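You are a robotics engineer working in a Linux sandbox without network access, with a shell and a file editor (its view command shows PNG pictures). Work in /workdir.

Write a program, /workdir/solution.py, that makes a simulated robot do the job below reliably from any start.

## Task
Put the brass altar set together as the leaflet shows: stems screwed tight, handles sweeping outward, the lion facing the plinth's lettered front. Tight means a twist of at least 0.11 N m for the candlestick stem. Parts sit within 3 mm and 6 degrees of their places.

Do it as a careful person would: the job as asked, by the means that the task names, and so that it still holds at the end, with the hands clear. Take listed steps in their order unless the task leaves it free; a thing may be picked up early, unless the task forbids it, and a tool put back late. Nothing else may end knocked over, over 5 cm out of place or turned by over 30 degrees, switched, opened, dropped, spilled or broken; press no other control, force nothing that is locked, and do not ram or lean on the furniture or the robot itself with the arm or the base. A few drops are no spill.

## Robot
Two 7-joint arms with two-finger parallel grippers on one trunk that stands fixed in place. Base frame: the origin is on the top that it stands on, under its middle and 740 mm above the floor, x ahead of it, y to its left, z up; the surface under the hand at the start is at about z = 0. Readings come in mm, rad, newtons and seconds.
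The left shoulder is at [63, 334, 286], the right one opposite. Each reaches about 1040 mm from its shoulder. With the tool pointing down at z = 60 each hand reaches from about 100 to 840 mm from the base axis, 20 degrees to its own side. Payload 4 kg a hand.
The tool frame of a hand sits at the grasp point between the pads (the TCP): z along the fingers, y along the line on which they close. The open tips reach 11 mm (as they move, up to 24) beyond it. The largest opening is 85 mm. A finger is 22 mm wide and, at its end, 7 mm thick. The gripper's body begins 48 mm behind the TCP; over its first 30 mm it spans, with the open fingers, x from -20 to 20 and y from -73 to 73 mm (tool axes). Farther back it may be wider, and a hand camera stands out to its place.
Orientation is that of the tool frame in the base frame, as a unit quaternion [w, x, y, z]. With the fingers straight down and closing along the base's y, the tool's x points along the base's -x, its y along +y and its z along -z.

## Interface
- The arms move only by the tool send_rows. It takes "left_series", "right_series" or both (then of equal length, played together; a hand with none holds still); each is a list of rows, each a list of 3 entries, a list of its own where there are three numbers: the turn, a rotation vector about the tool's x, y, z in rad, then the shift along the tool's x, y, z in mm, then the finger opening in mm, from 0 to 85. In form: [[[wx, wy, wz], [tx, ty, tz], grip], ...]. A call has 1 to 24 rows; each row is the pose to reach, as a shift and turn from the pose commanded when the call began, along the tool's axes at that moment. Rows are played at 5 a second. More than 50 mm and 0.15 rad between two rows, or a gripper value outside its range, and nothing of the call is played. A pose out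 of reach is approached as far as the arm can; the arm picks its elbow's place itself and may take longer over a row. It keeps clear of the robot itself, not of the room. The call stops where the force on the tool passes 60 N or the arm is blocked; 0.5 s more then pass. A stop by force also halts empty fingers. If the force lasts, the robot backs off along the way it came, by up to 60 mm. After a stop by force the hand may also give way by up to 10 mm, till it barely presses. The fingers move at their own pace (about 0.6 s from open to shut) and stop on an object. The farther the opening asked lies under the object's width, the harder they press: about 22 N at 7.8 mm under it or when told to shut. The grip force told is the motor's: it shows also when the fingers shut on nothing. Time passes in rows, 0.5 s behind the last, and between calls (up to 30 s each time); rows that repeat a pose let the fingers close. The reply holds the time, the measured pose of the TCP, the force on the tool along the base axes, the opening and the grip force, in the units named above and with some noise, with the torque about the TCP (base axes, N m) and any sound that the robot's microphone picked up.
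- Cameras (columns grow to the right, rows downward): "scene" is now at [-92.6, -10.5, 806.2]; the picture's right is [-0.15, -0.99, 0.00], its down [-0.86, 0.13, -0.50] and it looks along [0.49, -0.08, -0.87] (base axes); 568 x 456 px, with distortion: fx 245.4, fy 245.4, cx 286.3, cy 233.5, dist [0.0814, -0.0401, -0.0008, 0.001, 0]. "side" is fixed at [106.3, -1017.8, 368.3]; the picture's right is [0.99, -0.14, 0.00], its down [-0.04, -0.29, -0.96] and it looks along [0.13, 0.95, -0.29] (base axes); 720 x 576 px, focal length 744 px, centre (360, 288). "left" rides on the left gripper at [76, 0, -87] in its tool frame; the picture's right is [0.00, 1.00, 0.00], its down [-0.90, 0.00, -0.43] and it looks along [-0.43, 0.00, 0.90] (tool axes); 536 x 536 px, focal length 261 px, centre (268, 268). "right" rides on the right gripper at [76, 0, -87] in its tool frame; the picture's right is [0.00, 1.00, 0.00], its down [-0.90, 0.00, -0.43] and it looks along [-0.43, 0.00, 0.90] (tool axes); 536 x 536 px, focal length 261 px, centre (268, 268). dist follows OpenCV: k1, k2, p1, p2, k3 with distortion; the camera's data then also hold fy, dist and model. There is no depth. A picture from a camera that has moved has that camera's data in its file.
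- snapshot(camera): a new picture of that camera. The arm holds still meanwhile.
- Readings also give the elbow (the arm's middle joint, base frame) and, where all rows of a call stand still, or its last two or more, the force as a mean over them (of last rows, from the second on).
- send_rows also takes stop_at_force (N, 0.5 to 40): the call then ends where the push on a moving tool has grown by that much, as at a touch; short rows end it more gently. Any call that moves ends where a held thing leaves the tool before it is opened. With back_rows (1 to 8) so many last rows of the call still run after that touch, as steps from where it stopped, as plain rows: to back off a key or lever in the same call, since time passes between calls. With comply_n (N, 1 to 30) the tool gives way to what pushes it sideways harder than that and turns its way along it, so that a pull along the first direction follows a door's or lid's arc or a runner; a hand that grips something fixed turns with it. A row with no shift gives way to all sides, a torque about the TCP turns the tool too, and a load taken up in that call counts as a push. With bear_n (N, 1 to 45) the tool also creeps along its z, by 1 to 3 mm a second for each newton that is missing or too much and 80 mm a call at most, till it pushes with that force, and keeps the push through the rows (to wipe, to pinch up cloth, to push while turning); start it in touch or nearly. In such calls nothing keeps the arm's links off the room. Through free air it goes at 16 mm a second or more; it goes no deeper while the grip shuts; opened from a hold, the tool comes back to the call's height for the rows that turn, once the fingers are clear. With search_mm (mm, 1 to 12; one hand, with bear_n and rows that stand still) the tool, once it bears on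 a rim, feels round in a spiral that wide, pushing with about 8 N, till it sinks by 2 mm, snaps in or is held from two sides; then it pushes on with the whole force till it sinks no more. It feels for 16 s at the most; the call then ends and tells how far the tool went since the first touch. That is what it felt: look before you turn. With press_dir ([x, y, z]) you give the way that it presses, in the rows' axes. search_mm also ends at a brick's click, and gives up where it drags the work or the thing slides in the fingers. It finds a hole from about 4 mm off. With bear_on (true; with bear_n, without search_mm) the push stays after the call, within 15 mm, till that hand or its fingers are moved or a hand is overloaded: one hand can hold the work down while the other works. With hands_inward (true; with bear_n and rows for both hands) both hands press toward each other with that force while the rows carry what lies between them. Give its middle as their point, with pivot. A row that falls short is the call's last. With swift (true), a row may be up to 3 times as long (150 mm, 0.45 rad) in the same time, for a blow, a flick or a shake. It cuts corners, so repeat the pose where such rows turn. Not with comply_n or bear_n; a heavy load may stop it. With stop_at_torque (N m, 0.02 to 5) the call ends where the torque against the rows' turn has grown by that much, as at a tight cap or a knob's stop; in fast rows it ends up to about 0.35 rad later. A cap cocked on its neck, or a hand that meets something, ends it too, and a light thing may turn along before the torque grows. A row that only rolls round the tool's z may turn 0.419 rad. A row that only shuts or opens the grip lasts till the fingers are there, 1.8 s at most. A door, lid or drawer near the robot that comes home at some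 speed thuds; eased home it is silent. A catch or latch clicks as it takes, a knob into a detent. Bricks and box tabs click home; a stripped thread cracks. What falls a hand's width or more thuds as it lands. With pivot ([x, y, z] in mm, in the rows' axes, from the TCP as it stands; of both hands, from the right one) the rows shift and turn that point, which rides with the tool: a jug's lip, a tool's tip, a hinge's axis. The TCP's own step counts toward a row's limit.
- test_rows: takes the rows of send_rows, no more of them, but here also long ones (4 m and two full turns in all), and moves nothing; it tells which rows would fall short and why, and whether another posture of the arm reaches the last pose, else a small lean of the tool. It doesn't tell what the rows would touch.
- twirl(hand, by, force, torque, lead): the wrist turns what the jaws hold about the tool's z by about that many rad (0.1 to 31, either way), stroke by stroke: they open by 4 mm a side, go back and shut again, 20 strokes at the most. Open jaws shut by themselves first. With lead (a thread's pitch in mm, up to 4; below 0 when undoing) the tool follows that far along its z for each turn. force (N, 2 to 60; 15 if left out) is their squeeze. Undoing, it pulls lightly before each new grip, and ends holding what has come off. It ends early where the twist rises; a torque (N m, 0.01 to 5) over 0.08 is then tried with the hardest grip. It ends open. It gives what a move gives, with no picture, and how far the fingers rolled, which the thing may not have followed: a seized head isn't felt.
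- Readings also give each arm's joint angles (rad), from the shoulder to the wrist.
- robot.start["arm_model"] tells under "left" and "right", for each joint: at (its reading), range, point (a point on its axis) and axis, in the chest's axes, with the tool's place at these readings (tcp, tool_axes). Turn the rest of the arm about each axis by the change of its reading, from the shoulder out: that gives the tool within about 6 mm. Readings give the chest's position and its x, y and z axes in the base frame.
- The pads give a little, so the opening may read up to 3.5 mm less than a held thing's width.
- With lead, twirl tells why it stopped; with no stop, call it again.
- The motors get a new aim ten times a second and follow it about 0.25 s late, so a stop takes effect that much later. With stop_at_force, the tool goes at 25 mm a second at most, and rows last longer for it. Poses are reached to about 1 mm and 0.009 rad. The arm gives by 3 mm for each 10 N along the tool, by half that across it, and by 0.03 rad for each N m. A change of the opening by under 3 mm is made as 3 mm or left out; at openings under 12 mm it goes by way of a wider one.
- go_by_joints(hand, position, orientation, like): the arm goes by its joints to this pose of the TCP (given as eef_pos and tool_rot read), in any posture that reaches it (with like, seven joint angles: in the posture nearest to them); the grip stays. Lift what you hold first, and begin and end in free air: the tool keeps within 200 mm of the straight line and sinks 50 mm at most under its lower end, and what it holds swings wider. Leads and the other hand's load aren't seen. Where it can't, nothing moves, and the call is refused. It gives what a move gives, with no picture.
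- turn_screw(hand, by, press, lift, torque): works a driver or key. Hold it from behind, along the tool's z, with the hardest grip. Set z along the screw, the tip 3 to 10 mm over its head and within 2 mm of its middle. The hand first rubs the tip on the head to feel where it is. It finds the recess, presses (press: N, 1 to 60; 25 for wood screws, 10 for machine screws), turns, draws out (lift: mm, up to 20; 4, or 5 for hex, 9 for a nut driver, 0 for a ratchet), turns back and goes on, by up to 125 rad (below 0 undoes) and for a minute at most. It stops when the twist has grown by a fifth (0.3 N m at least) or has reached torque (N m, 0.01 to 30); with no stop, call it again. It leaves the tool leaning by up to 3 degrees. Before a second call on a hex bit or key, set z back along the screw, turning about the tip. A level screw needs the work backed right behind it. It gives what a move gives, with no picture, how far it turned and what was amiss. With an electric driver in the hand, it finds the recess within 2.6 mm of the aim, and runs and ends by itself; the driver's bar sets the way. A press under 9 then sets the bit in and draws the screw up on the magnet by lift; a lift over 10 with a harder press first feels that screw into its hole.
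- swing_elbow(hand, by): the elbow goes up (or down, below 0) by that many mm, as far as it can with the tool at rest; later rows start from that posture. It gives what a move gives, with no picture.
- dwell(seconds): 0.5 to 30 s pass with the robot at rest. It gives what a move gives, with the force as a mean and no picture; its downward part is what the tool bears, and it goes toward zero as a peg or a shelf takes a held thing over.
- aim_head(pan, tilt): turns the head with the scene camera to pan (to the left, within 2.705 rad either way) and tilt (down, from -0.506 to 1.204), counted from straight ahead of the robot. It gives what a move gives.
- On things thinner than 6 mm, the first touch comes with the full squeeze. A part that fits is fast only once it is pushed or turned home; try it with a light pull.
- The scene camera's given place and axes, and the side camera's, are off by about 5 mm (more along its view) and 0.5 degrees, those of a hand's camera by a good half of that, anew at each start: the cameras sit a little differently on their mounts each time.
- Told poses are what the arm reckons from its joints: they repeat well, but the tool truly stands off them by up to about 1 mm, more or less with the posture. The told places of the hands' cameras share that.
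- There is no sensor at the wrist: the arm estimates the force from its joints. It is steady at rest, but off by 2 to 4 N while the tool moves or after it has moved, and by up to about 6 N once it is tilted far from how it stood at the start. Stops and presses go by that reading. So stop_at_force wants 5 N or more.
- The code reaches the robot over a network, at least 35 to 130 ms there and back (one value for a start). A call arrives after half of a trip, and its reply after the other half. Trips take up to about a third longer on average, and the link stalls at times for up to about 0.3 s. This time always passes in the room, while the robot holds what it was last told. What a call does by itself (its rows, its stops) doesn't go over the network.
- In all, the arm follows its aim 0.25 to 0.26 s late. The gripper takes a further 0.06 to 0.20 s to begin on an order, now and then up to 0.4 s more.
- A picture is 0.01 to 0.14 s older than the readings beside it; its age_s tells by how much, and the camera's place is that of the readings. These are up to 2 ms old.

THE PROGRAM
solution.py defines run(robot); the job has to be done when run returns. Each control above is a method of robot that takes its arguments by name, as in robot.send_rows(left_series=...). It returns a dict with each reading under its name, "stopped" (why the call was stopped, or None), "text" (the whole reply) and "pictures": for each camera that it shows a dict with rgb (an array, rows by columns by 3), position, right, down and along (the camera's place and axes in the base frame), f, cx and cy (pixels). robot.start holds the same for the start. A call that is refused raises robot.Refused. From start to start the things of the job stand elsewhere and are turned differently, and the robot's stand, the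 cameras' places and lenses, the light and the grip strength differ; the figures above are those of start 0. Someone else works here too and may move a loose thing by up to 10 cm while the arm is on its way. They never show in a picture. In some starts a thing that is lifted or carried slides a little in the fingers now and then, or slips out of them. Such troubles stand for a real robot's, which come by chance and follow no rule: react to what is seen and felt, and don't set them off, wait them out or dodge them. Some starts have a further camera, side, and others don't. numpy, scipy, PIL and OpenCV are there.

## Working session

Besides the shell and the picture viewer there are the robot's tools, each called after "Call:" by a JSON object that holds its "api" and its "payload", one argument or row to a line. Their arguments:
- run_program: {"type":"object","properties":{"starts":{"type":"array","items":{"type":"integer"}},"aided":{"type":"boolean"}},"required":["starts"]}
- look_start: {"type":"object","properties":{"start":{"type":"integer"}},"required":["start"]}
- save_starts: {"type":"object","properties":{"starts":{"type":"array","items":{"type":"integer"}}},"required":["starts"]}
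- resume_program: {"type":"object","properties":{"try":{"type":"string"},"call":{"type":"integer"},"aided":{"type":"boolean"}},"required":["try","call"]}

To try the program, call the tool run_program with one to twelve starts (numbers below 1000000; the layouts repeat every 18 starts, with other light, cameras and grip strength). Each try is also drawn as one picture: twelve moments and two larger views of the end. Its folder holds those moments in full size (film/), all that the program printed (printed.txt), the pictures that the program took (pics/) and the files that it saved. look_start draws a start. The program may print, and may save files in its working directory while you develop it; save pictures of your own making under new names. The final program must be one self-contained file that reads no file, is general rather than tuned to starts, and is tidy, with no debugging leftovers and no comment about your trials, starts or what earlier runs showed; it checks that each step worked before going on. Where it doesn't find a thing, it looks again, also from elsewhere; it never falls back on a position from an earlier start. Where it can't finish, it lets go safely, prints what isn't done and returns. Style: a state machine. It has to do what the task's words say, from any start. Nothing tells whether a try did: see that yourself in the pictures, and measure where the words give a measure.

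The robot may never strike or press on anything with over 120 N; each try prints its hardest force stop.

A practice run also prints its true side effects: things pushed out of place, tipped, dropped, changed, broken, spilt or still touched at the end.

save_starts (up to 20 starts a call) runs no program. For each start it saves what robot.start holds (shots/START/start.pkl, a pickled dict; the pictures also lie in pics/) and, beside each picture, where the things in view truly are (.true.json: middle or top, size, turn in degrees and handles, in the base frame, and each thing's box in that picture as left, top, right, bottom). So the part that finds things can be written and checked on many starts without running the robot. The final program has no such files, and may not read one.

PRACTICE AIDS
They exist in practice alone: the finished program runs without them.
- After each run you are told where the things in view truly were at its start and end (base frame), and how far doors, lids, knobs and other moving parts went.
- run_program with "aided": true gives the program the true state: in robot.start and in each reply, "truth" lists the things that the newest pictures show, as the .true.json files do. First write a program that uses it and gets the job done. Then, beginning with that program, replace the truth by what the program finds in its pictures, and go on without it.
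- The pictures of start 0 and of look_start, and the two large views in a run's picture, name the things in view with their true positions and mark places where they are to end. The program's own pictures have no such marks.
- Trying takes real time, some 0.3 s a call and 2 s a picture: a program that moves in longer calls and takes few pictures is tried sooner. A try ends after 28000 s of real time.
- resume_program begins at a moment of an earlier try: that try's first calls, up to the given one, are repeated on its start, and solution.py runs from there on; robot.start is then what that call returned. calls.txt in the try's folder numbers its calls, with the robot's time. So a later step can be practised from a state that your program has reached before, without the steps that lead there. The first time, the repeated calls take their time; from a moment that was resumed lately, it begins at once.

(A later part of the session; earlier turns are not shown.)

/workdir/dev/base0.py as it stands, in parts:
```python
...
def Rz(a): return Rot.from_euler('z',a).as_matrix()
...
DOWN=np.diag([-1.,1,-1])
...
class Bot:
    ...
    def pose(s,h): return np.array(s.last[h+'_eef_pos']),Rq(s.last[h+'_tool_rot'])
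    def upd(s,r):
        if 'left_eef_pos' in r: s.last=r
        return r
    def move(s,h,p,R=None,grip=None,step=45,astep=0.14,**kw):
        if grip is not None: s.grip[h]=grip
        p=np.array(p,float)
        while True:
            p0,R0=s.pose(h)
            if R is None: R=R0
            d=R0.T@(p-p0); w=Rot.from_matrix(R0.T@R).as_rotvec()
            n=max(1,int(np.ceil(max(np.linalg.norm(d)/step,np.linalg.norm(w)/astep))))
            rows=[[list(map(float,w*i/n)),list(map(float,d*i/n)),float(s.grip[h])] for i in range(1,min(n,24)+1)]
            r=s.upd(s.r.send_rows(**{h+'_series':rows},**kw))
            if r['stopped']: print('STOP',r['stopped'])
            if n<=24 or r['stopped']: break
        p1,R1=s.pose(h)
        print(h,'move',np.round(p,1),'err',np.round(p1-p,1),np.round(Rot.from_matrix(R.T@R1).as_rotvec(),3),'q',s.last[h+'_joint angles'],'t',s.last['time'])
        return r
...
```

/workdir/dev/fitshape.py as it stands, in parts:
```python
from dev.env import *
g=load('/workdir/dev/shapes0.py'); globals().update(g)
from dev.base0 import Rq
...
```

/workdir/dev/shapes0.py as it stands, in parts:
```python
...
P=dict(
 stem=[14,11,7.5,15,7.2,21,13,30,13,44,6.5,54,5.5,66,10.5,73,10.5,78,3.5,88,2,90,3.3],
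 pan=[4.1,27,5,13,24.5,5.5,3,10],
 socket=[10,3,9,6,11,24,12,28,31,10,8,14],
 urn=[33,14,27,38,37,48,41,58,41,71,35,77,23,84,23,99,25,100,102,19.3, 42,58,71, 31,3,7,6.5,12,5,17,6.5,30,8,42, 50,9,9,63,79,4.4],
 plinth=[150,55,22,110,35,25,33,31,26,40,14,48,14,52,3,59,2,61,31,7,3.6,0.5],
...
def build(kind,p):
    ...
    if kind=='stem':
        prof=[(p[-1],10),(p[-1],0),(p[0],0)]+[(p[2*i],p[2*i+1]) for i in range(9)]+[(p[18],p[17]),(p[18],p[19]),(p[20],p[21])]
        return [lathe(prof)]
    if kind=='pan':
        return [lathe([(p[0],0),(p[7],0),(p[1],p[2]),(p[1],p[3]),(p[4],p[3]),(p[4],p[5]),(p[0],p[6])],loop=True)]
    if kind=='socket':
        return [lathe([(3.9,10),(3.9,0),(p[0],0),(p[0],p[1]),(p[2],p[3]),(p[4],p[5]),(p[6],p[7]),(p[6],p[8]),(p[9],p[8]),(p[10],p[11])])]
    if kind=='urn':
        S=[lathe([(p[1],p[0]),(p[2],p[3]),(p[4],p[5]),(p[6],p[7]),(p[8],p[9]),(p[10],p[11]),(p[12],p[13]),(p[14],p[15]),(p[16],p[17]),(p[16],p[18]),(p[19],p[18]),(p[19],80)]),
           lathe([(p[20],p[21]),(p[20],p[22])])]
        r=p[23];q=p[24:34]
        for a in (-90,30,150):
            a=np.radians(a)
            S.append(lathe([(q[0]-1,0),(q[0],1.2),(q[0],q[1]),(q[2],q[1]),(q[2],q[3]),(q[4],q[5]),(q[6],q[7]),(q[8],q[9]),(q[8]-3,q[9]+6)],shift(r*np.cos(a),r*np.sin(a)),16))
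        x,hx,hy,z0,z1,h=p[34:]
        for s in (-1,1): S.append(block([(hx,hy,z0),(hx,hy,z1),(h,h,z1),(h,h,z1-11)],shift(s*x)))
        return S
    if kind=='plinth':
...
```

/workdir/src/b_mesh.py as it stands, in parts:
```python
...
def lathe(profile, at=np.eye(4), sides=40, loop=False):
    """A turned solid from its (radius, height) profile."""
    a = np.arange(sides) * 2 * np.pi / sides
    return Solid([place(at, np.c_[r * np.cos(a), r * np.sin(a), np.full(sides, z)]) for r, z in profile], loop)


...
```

View /workdir/v/a.png

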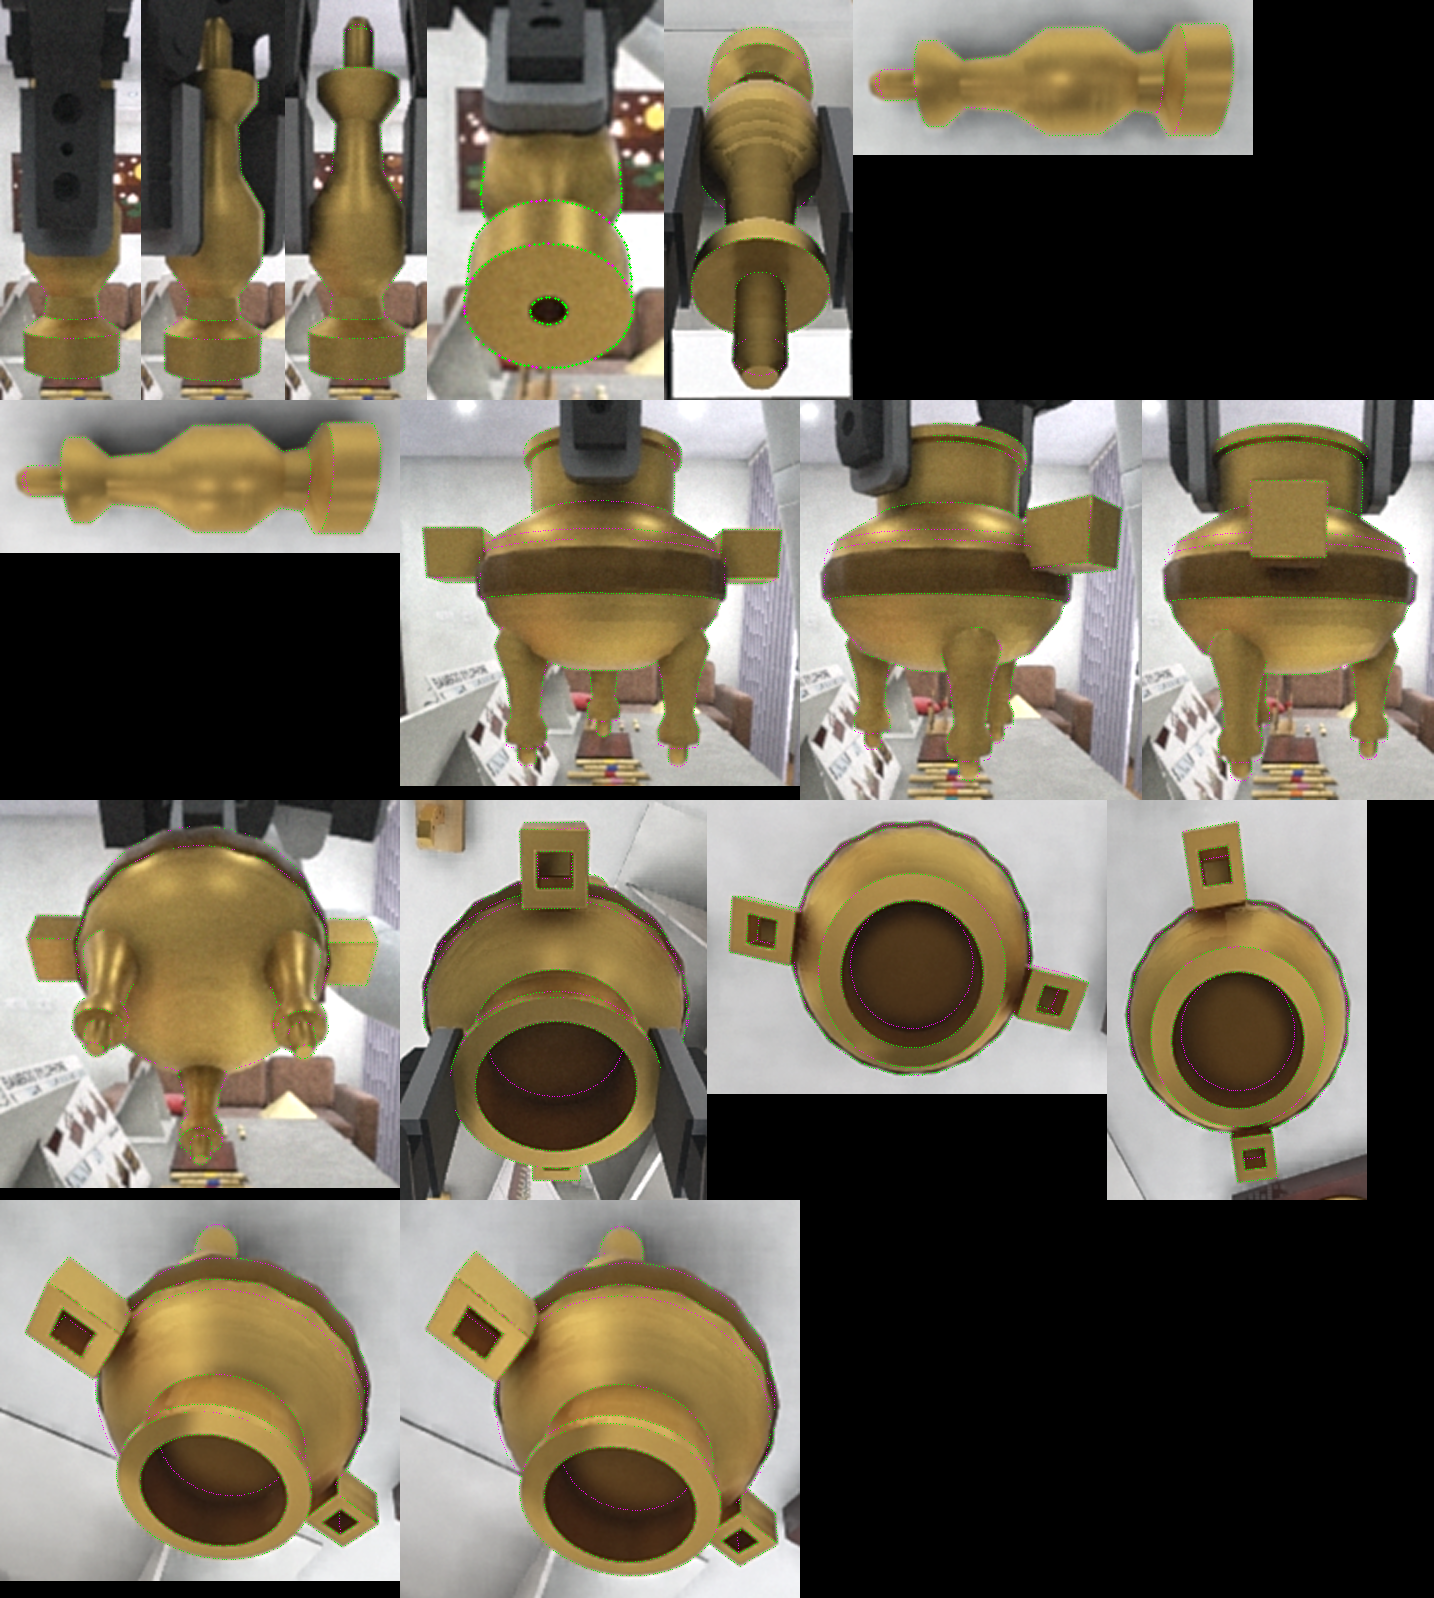

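```bash
cd /workdir; python3 - <<'E'
s=open('dev/shapes0.py').read()
s=s.replace(" urn=[33,14,27,38,37,48,41,58,41,71,35,77,23,84,23,99,25,100,102,19.3, 42,58,71, 31,3,7,6.5,12,5,17,6.5,30,8,42, 50,9,9,63,79,4.4],"," urn=[32.3,14,28.8,37.6,37.9,47.6,40.5,55,40,68.5,37,73.5,23.9,82.2,23.9,98.2,25.9,99,102,19.8, 41.7,55,68.5, 30,3.1,7.4,6.9,12.9,4.8,17.4,6.2,30,9.0,40.5, 49,9.7,8.3,62.5,78,4.5],")
s=s.replace("S=[lathe([(p[1],p[0]),(p[2],p[3]),(p[4],p[5]),(p[6],p[7]),(p[8],p[9]),(p[10],p[11]),(p[12],p[13]),(p[14],p[15]),(p[16],p[17]),(p[16],p[18]),(p[19],p[18]),(p[19],80)]),\n           lathe([(p[20],p[21]),(p[20],p[22])])]","S=[lathe([(p[1],p[0]),(p[2],p[3]),(p[4],p[5]),(p[20],p[21]),(p[20],p[22]),(p[10],p[11]),(p[12],p[13]),(p[14],p[15]),(p[16],p[17]),(p[16],p[18]),(p[19],p[18]),(p[19],66),(14,56),(6,51)])]")
s=s.replace("stem=[14,11,7.5,15,7.2,21,13,30,13,44,6.5,54,5.5,66,10.5,73,10.5,78,3.5,88,2,90,3.3]","stem=[14.0, 11.08, 8.01, 15.18, 7.19, 21.28, 13.56, 30.44, 13.57, 44.32, 7.04, 54.47, 5.95, 66.4, 10.87, 72.64, 10.92, 76.77, 3.92, 87.5, 2.4, 90.0, 3.08]")
open('dev/shapes0.py','w').write(s)
s=open('dev/fitshape.py').read().replace('box=400','box=260')
open('dev/fitshape.py','w').write(s)
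E
timeout 500 python3 -m dev.fitshape urn >/tmp/o; head -3 /tmp/o;  timeout 500 python3 -m dev.fitshape lid pan handle plinth
```

```text
urn rms [0.21 0.24 0.22 0.27 0.2  0.21 0.21 0.21 0.21]
[31.73, 13.89, 30.61, 37.6, 38.31, 47.88, 40.5, 55.0, 40.0, 68.5, 37.78, 72.97, 23.99, 82.07, 23.99, 98.13, 26.04, 98.95, 102.0, 19.86, 42.54, 55.97, 64.56, 30.04, 3.27, 8.01, 6.97, 12.69, 4.73, 16.96, 6.34, 29.81, 9.44, 40.02, 49.0, 9.79, 8.34, 62.28, 77.79, 4.52]
  size [117.59  85.1  102.  ] moved [[2.3, -1.3, 1.5], [2.8, -1.6, 0.8], [3.1, -1.7, 1.2], [2.7, -1.9, 0.7], [0.3, 4.4, 3.9], [0.7, -0.2, -0.8], [0.5, 0.3, -0.9], [0.8, 0.3, -0.6], [0.9, 0.2, -0.4]]
lid rms [0.32 0.34 0.31 0.28 0.24 0.25 0.25 0.22 0.23]
[19.53, 5.94, 26.5, 9.17, 23.51, 14.78, 18.27, 19.36, 8.09, 23.48, 0.0, 3.44, 30.41, 8.73, 10.08, 8.36, 0.0, -1.18, 40.55, 6.69, 6.31, 9.94, 0.0, -1.67, 52.1, 9.35, 6.78, 8.44, 0.0, -6.05, 52.52, 7.82, 7.13, 6.6, 0.0, -12.55, 50.13, 4.08, 3.12, 3.77, 0.0, 13.48, 40.18, 3.69, 3.77, 8.75, -0.29, 5.96, -4.5, 60.19, 2.1, 1.18, 3.25, 4.91, -9.38, 22.38, -5.98, 41.38, 2.6, 19.85, 17.2, 2.29]
  size [53.   53.   63.37] moved [[1.9, 3.3, 2.1], [1.4, 2.6, 1.8], [1.5, 3.1, 2.3], [2.3, -0.4, 1.7], [2.8, 1.0, 0.9], [2.0, -0.2, -0.5], [1.2, 0.3, -0.8], [1.8, 0.2, 1.1], [1.8, 0.9, 0.7]]
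pan rms [0.14 0.23 0.23 0.21 0.21 0.37 0.38]
[4.36, 27.0, 4.4, 12.6, 24.45, 4.78, 3.04, 10.23]
  size [54.   54.   12.61] moved [[1.8, 1.1, 0.3], [3.7, 11.2, -0.6], [1.1, 10.6, -0.8], [2.0, 2.0, -0.6], [1.5, 0.8, -0.2], [-0.9, -0.7, 3.0], [-0.6, -1.5, 0.6]]
handle rms [0.27 0.34 0.28 0.25]
[6.0, -8.59, 7.65, -8.81, 10.03, 8.81, 22.47, -5.99, 34.18, 5.79, 41.97, -11.21, 42.93, 0.0, 54.0, -23.25, 49.28, -14.01, 61.87, 4.0, 2.64, -10.54, 2.11]
  size [32.06 12.   72.41] moved [[1.2, -2.4, 0.6], [2.0, -1.0, 0.2], [2.4, -1.7, -1.8], [2.4, 2.1, -0.6]]
plinth rms [0.15 0.17 0.16 0.18 0.16]
[150.0, 55.0, 21.56, 110.31, 31.82, 25.21, 33.36, 28.58, 24.11, 37.85, 11.98, 47.93, 12.05, 51.85, 2.98, 59.34, 1.94, 60.79, 30.08, 7.59, 3.85, 0.34]
  size [300.   110.    60.79] moved [[1.2, -0.1, -1.2], [1.7, 0.2, -1.0], [1.6, 0.5, -1.4], [1.8, 0.8, -0.5], [2.0, -0.3, -0.2]]
```

View /workdir/v/a.png

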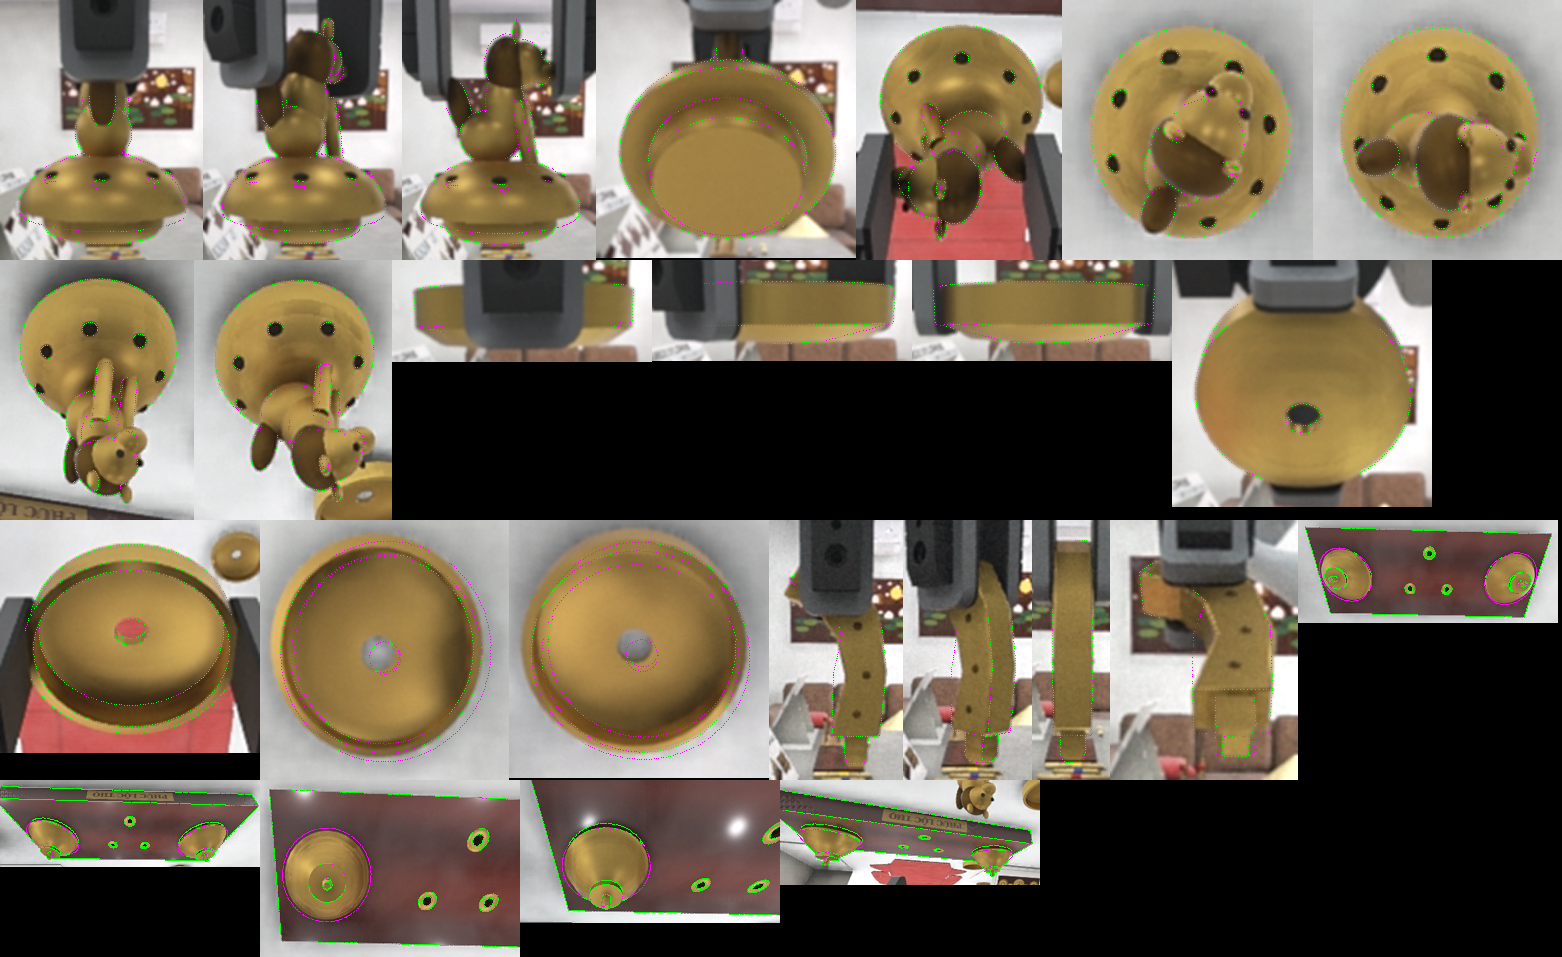

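```bash
cd /workdir; cat > dev/guard.py <<'E'

import time as _time
class _Stop(BaseException): pass
class _Guard:
    def __init__(s,r,calls,secs): s._r=r; s._n=0; s._t=_time.time(); s._calls=calls; s._secs=secs; s.start=r.start; s.Refused=r.Refused
    def __getattr__(s,k):
        f=getattr(s._r,k)
        def call(*a,**kw):
            s._n+=1
            if s._n>s._calls or _time.time()-s._t>s._secs: raise _Stop(f'WATCHDOG after {s._n} calls')
            return f(*a,**kw)
        return call
_run=run
def run(robot):
    import signal,threading
    g=_Guard(robot,_CALLS,_SECS)
    def alarm(*a): raise _Stop('WATCHDOG alarm')
    try: signal.signal(signal.SIGALRM,alarm); signal.alarm(_SECS+60)
    except Exception as e: print('no alarm',e)
    try: _run(g)
    except _Stop as e: print(e)
    try: signal.alarm(0)
    except Exception: pass
    print('real time',round(_time.time()-g._t),'cpu',round(_time.process_time()))
E
sed -i 's/        while True:/        for _ in range(2):/' dev/base0.py
cat > dev/x1.py <<'E'
_CALLS,_SECS=200,400
def run(robot):
    np.set_printoptions(suppress=True,precision=2,linewidth=200)
    b=Bot(robot); h='right'
    p,R=b.pose(h); p=p.copy()
    rng=np.random.default_rng(1)
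    def rel(d,w=(0,0,0),n=1,hold=0,**kw):
        nonlocal p,R
        d=np.array(d,float);w=np.array(w,float)
        rows=[[list(w*i/n),list(R.T@d*i/n),85.] for i in range(1,n+1)]; rows+=rows[-1:]*hold
        r=b.upd(robot.send_rows(right_series=rows,**kw)); p=p+d; R=R@Rot.from_rotvec(w).as_matrix()
        p1,R1=b.pose(h); print(d,w*1000,n,hold,'err',p1-p,Rot.from_matrix(R1@R.T).as_rotvec()*1000,r['right_force'],r['time'])
        return r
    rel([-80,40,-150],n=5); rel([0,0,0]); rel([0,0,0],hold=4)
    for d in ([0.3,0,0],[0.3,0,0],[0.3,0,0],[-0.3,0,0],[-0.3,0,0],[0,0.5,0],[0,0.5,0],[0,-1,0],[2,0,0],[-2,0,0]): rel(d)
    for w in ([0.003,0,0],[0.003,0,0],[-0.003,0,0],[0,0.005,0],[0,-0.005,0],[0,0,0.01]): rel([0,0,0],w)
    for k in range(3): rel([0,0,-15],n=6)
    rel([0,0,45],n=2); rel([0,0,-15],n=6,stop_at_force=6); rel([0,0,-15],n=6,stop_at_force=6)
    for k in range(4): rel(rng.normal(size=3)*[20,20,5],n=2)
    for k in range(2):
        pic=robot.snapshot(camera='right')['pictures']['right']; print(pic['position'],pic['along']*1000)
    b.move('left',[150,680,420],Rz(1.2)@DOWN)
    b.move('right',[300,100,150],Rz(-0.8)@DOWN)
    p,R=b.pose(h)
    def test(q):
        r=robot.test_rows(right_series=[[[0,0,0],list(R.T@(np.array(q)-p)),60.]]); print(q,r['text'][:330])
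    for q in ([190,273,36],[170,273,36],[160,290,36],[140,266,36],[120,230,36],[60,200,36],[37,221,36],[100,100,36],[100,20,36],[80,0,36],[60,0,36],[209,327,25],[190,330,25]): test(q)
    r=b.move('right',[140,266,150],step=25); print(r['text'][:100],'...',[k for k in r if 'short' in k or 'note' in k],r['text'][-500:])
E
cat dev/base0.py dev/x1.py dev/guard.py > solution.py
```

```text
(no output)
```

Call:
{"api": "run_program", "payload": {
  "starts": [9]
}}

```text
start 9: the program ran to its end; ended at 39 s after 47 calls; force stops 0; side effects: none; picture: runs/006_start9/film.png
truly, at the start (base frame, mm): altar plinth middle [351.0, -11.0, 31.0], turned -91.0 degrees; brass urn middle [360.0, -262.0, 51.0], turned 77.0 degrees; urn handle middle [187.0, -339.0, 45.0], turned -63.0 degrees; urn handle middle [216.0, -397.0, 45.0], turned -63.0 degrees; lion lid middle [181.0, 12.0, 32.0], turned -110.0 degrees; drip pan middle [484.0, 112.0, 7.0], turned 180.0 degrees; candle socket middle [191.0, 273.0, 16.0], turned -62.0 degrees; drip pan middle [205.0, 99.0, 7.0], turned 107.0 degrees; candle socket middle [210.0, 379.0, 16.0], turned -96.0 degrees; candlestick stem middle [320.0, 241.0, 14.0], turned -89.0 degrees; candlestick stem middle [367.0, -405.0, 14.0], turned 114.0 degrees; gift box leaflet middle [551.0, -380.0, 133.0], turned 90.0 degrees; red gift box left lid wing middle [595.0, -95.0, 2.0], turned to 0.0 degrees (shut 90.0, open 0.0); red gift box right lid wing middle [595.0, 94.0, 2.0], turned to 0.0 degrees (shut 90.0, open 0.0); red gift box lid flap middle [530.0, 0.0, 2.0], turned to -0.0 degrees (shut 90.0, open 0.0); altar set leaflet middle [587.0, 370.0, 133.0], turned -92.0 degrees
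truly, at the end (base frame, mm): altar plinth middle [351.0, -11.0, 31.0], turned -91.0 degrees; brass urn middle [360.0, -262.0, 51.0], turned 77.0 degrees; urn handle middle [187.0, -339.0, 45.0], turned -63.0 degrees; urn handle middle [216.0, -397.0, 45.0], turned -63.0 degrees; lion lid middle [181.0, 12.0, 32.0], turned -110.0 degrees; drip pan middle [484.0, 112.0, 7.0], turned 180.0 degrees; candle socket middle [191.0, 273.0, 16.0], turned -62.0 degrees; drip pan middle [205.0, 99.0, 7.0], turned 107.0 degrees; candle socket middle [210.0, 379.0, 16.0], turned -96.0 degrees; candlestick stem middle [320.0, 241.0, 14.0], turned -89.0 degrees; candlestick stem middle [367.0, -405.0, 14.0], turned 114.0 degrees; altar set leaflet middle [587.0, 370.0, 133.0], turned -92.0 degrees
truly, parts that move: red gift box left lid wing turns from 90 (shut) to 0 (open) degrees: 0 at the start, 0 to 0 on the way, 0 at the end; red gift box right lid wing turns from 90 (shut) to 0 (open) degrees: 0 at the start, 0 to 0 on the way, 0 at the end; red gift box lid flap turns from 90 (shut) to 0 (open) degrees: -0 at the start, -0 to -0 on the way, -0 at the end; red gift box lid turns from 90 (shut) to 0 (open) degrees: -0 at the start, -0 to -0 on the way, -0 at the end
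017, 0.524, 0.0] rad about the base axes)
[140, 266, 36] right hand would fall short: row 1 (row 1: the arm would meet the robot's body; short by 57.0 mm and 0.0 rad; no clear posture reaches the last pose from here; it does with the tool turned by [0.017, 0.524, 0.0] rad about the base axes)
[120, 230, 36] right hand would fall short: row 1 (row 1: the arm would meet the robot's body; short by 44.0 mm and 0.0 rad; no clear posture reaches the last pose from here; it does with the tool turned by [0.262, 0.0, 0.0] rad about the base axes)
[60, 200, 36] right hand would fall short: row 1 (row 1: the arm would meet the other arm; short by 10.0 mm and 0.0 rad; no clear posture reaches the last pose from here; it does with the tool turned by [0.0, 0.262, 0.0] rad about the base axes)
[37, 221, 36] right hand would fall short: row 1 (row 1: the arm would meet the robot's body; short by 64.0 mm and 0.0 rad; no clear posture reaches the last pose from here; it does with the tool turned by [0.192, 0.175, 0.0] rad about the base axes)
[100, 100, 36] every row is in reach
[100, 20, 36] every row is in reach
[80, 0, 36] right hand would fall short: row 1 (row 1: the arm would meet the robot's body; short by 17.0 mm and 0.0 rad; no clear posture reaches the last pose from here)
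[60, 0, 36] right hand would fall short: row 1 (row 1: the arm would meet the robot's body; short by 44.0 mm and 0.0 rad; no clear posture reaches the last pose from here)
[209, 327, 25] every row is in reach
[190, 330, 25] right hand would fall short: row 1 (row 1: the arm would meet the robot's body; short by 25.0 mm and 0.0 rad; no clear posture reaches the last pose from here; it does with the tool turned by [0.192, 0.175, 0.0] rad about the base axes)
right move [140. 266. 150.] err [ 33.9 -35.9   0.4] [-0.  0. -0.] q [1.15, 0.801, -0.438, 1.241, 0.342, 1.176, 0.737] t 38.5
time: 38.5
left_eef_pos: [150.6, 680.4, 419.4]
left_tool_rot: [-0.001, -0.563, 0.827, -0.002]
left_f ... [] 02, 0.14, -0.13]
right_gripper_width: 85.1
right_grip_force: 0.0
right_joint angles: [1.15, 0.801, -0.438, 1.241, 0.342, 1.176, 0.737]
right_elbow: [187.9, -58.1, 579.9]
right hand out of reach, approached as far as the arm can: row 9 (row 9: the arm would meet the other arm; short by 26.0 mm and 0.0 rad)
right joints allow a turn about the tool's z of: [4.363, -2.618]
chest position: [-0.1, 0.0, 285.7]
chest axes: [[1.0, 0.0, 0.0], [0.0, 1.0, 0.0], [0.0, 0.0, 1.0]]
head pan, tilt: [-0.047, 1.1]
real time 30 cpu 0
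```

```bash
cd /workdir; head -n 36 runs/006*/printed.txt
```

```text
[ -80.   40. -150.] [0. 0. 0.] 5 0 err [-0.3 -0.1 -0.1] [-2. -2.  2.] [0.3, -0.5, 1.9] 1.7
[0. 0. 0.] [0. 0. 0.] 1 0 err [-0.3 -0.2 -0.1] [ 0. -2.  2.] [0.5, -0.5, 1.9] 2.5
[0. 0. 0.] [0. 0. 0.] 1 4 err [-0.2 -0.1 -0.1] [ 0. -2.  2.] [0.4, -0.5, 1.9] 4.0
[0.3 0.  0. ] [0. 0. 0.] 1 0 err [ 0.5 -0.2  0. ] [ 0. -2.  2.] [-0.3, -0.1, 1.4] 4.8
[0.3 0.  0. ] [0. 0. 0.] 1 0 err [ 0.1 -0.2 -0.1] [ 0. -2.  2.] [-0.3, -0.1, 1.5] 5.5
[0.3 0.  0. ] [0. 0. 0.] 1 0 err [-0.2 -0.2 -0.1] [ 0. -2.  2.] [-0.3, -0.1, 1.4] 6.3
[-0.3  0.   0. ] [0. 0. 0.] 1 0 err [ 0.1 -0.2 -0.1] [ 0. -2.  2.] [-0.3, -0.1, 1.4] 7.0
[-0.3  0.   0. ] [0. 0. 0.] 1 0 err [ 0.4 -0.2 -0.1] [ 0. -2.  2.] [-0.3, -0.1, 1.4] 7.8
[0.  0.5 0. ] [0. 0. 0.] 1 0 err [ 0.4 -0.7 -0.1] [ 0. -2.  2.] [-0.3, -0.1, 1.4] 8.5
[0.  0.5 0. ] [0. 0. 0.] 1 0 err [ 0.3 -0.3 -0.2] [ 0. -2.  2.] [-0.1, -0.3, 2.2] 9.3
[ 0. -1.  0.] [0. 0. 0.] 1 0 err [ 0.3 -0.5 -0.3] [0. 0. 0.] [0.2, 0.5, 2.8] 10.0
[2. 0. 0.] [0. 0. 0.] 1 0 err [-0.2 -0.3  0. ] [-0. -2. -0.] [0.5, 0.4, 1.9] 10.8
[-2.  0.  0.] [0. 0. 0.] 1 0 err [ 0.1  0.  -0.1] [ 0. -2.  2.] [1.0, 0.2, 1.3] 11.5
[0. 0. 0.] [3. 0. 0.] 1 0 err [ 0.3 -0.1  0. ] [ 3. -2.  2.] [1.0, 0.2, 1.3] 12.3
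[0. 0. 0.] [3. 0. 0.] 1 0 err [0.1 0.  0. ] [-4.  0.  2.] [0.5, 1.1, 1.0] 13.0
[0. 0. 0.] [-3.  0.  0.] 1 0 err [ 0.3 -0.1 -0.2] [ 3. -2.  2.] [1.3, 0.4, 1.1] 13.8
[0. 0. 0.] [0. 5. 0.] 1 0 err [ 0.3 -0.1  0. ] [ 3. -7.  2.] [1.4, 0.5, 1.1] 14.5
[0. 0. 0.] [ 0. -5.  0.] 1 0 err [ 0.3 -0.1 -0.1] [ 3. -2.  2.] [1.4, 0.5, 1.1] 15.3
[0. 0. 0.] [ 0.  0. 10.] 1 0 err [ 0.2  0.  -0.2] [ 3. -2.  4.] [0.9, 0.7, 1.4] 16.0
[  0.   0. -15.] [0. 0. 0.] 6 0 err [-0.3 -0.1 -0.5] [1.01 0.01 4.  ] [1.1, -0.1, 2.0] 17.8
[  0.   0. -15.] [0. 0. 0.] 6 0 err [-0.  -0.2 -0.2] [ 3.01 -0.    3.99] [0.8, -1.2, 2.0] 19.5
[  0.   0. -15.] [0. 0. 0.] 6 0 err [-0.5 -0.4 -0.3] [1.01 0.01 4.  ] [0.3, -2.2, 3.3] 21.3
[ 0.  0. 45.] [0. 0. 0.] 2 0 err [-0.1 -0.1  0. ] [ 3. -2.  4.] [1.5, -0.3, 1.9] 22.2
[  0.   0. -15.] [0. 0. 0.] 6 0 err [-0.3  0.1 -0.5] [1.01 0.01 4.  ] [0.5, 1.7, 3.0] 24.0
[  0.   0. -15.] [0. 0. 0.] 6 0 err [-0.6 -0.4 -0.4] [ 3.01 -0.    3.99] [-0.1, 0.2, 3.2] 25.8
[ 6.91 16.43  1.65] [0. 0. 0.] 2 0 err [-0.01 -0.03 -0.15] [1.01 0.01 4.  ] [1.7, -1.3, 1.3] 26.7
[-26.06  18.11   2.23] [0. 0. 0.] 2 0 err [-0.15 -0.44 -0.38] [ 0.99 -3.99  2.  ] [1.2, 0.4, 2.0] 27.6
[-10.74  11.62   1.82] [0. 0. 0.] 2 0 err [-0.31 -0.16 -0.31] [ 1.   -1.99  4.  ] [0.9, -0.2, 0.6] 28.6
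[5.88 0.57 2.73] [0. 0. 0.] 2 0 err [ 0.11 -0.43 -0.64] [ 3. -2.  2.] [-0.1, 0.0, -0.5] 29.6
[249.9 -78.5 239. ] [ 429.3   -5.1 -903.1]
[249.8 -78.5 238.9] [ 429.4   -5.1 -903.1]
left move [150. 680. 420.] err [ 0.4  0.7 -0.3] [0.01 0.01 0.  ] q [0.738, -0.354, 1.634, 1.396, 0.351, 1.717, 2.897] t 33.8
right move [300. 100. 150.] err [ 0.2  0.8 -1.1] [ 0.   -0.01  0.01] q [0.78, 0.646, -0.459, 1.562, 0.325, 1.018, 1.002] t 35.5
[190, 273, 36] right hand would fall short: row 1 (row 1: the arm would meet the robot's body; short by 12.0 mm and 0.0 rad; no clear posture reaches the last pose from here; it does with the tool turned by [0.0, 0.262, 0.0] rad about the base axes)
[170, 273, 36] right hand would fall short: row 1 (row 1: the arm would meet the robot's body; short by 38.0 mm and 0.0 rad; no clear posture reaches the last pose from here; it does with the tool turned by [0.0, 0.262, 0.0] rad about the base axes)
[160, 290, 36] right hand would fall short: row 1 (row 1: the arm would meet the robot's body; short by 59.0 mm and 0.0 rad; no clear posture reaches the last pose from here; it does with the tool turned by [0.017, 0.524, 0.0] rad about the base axes)
```

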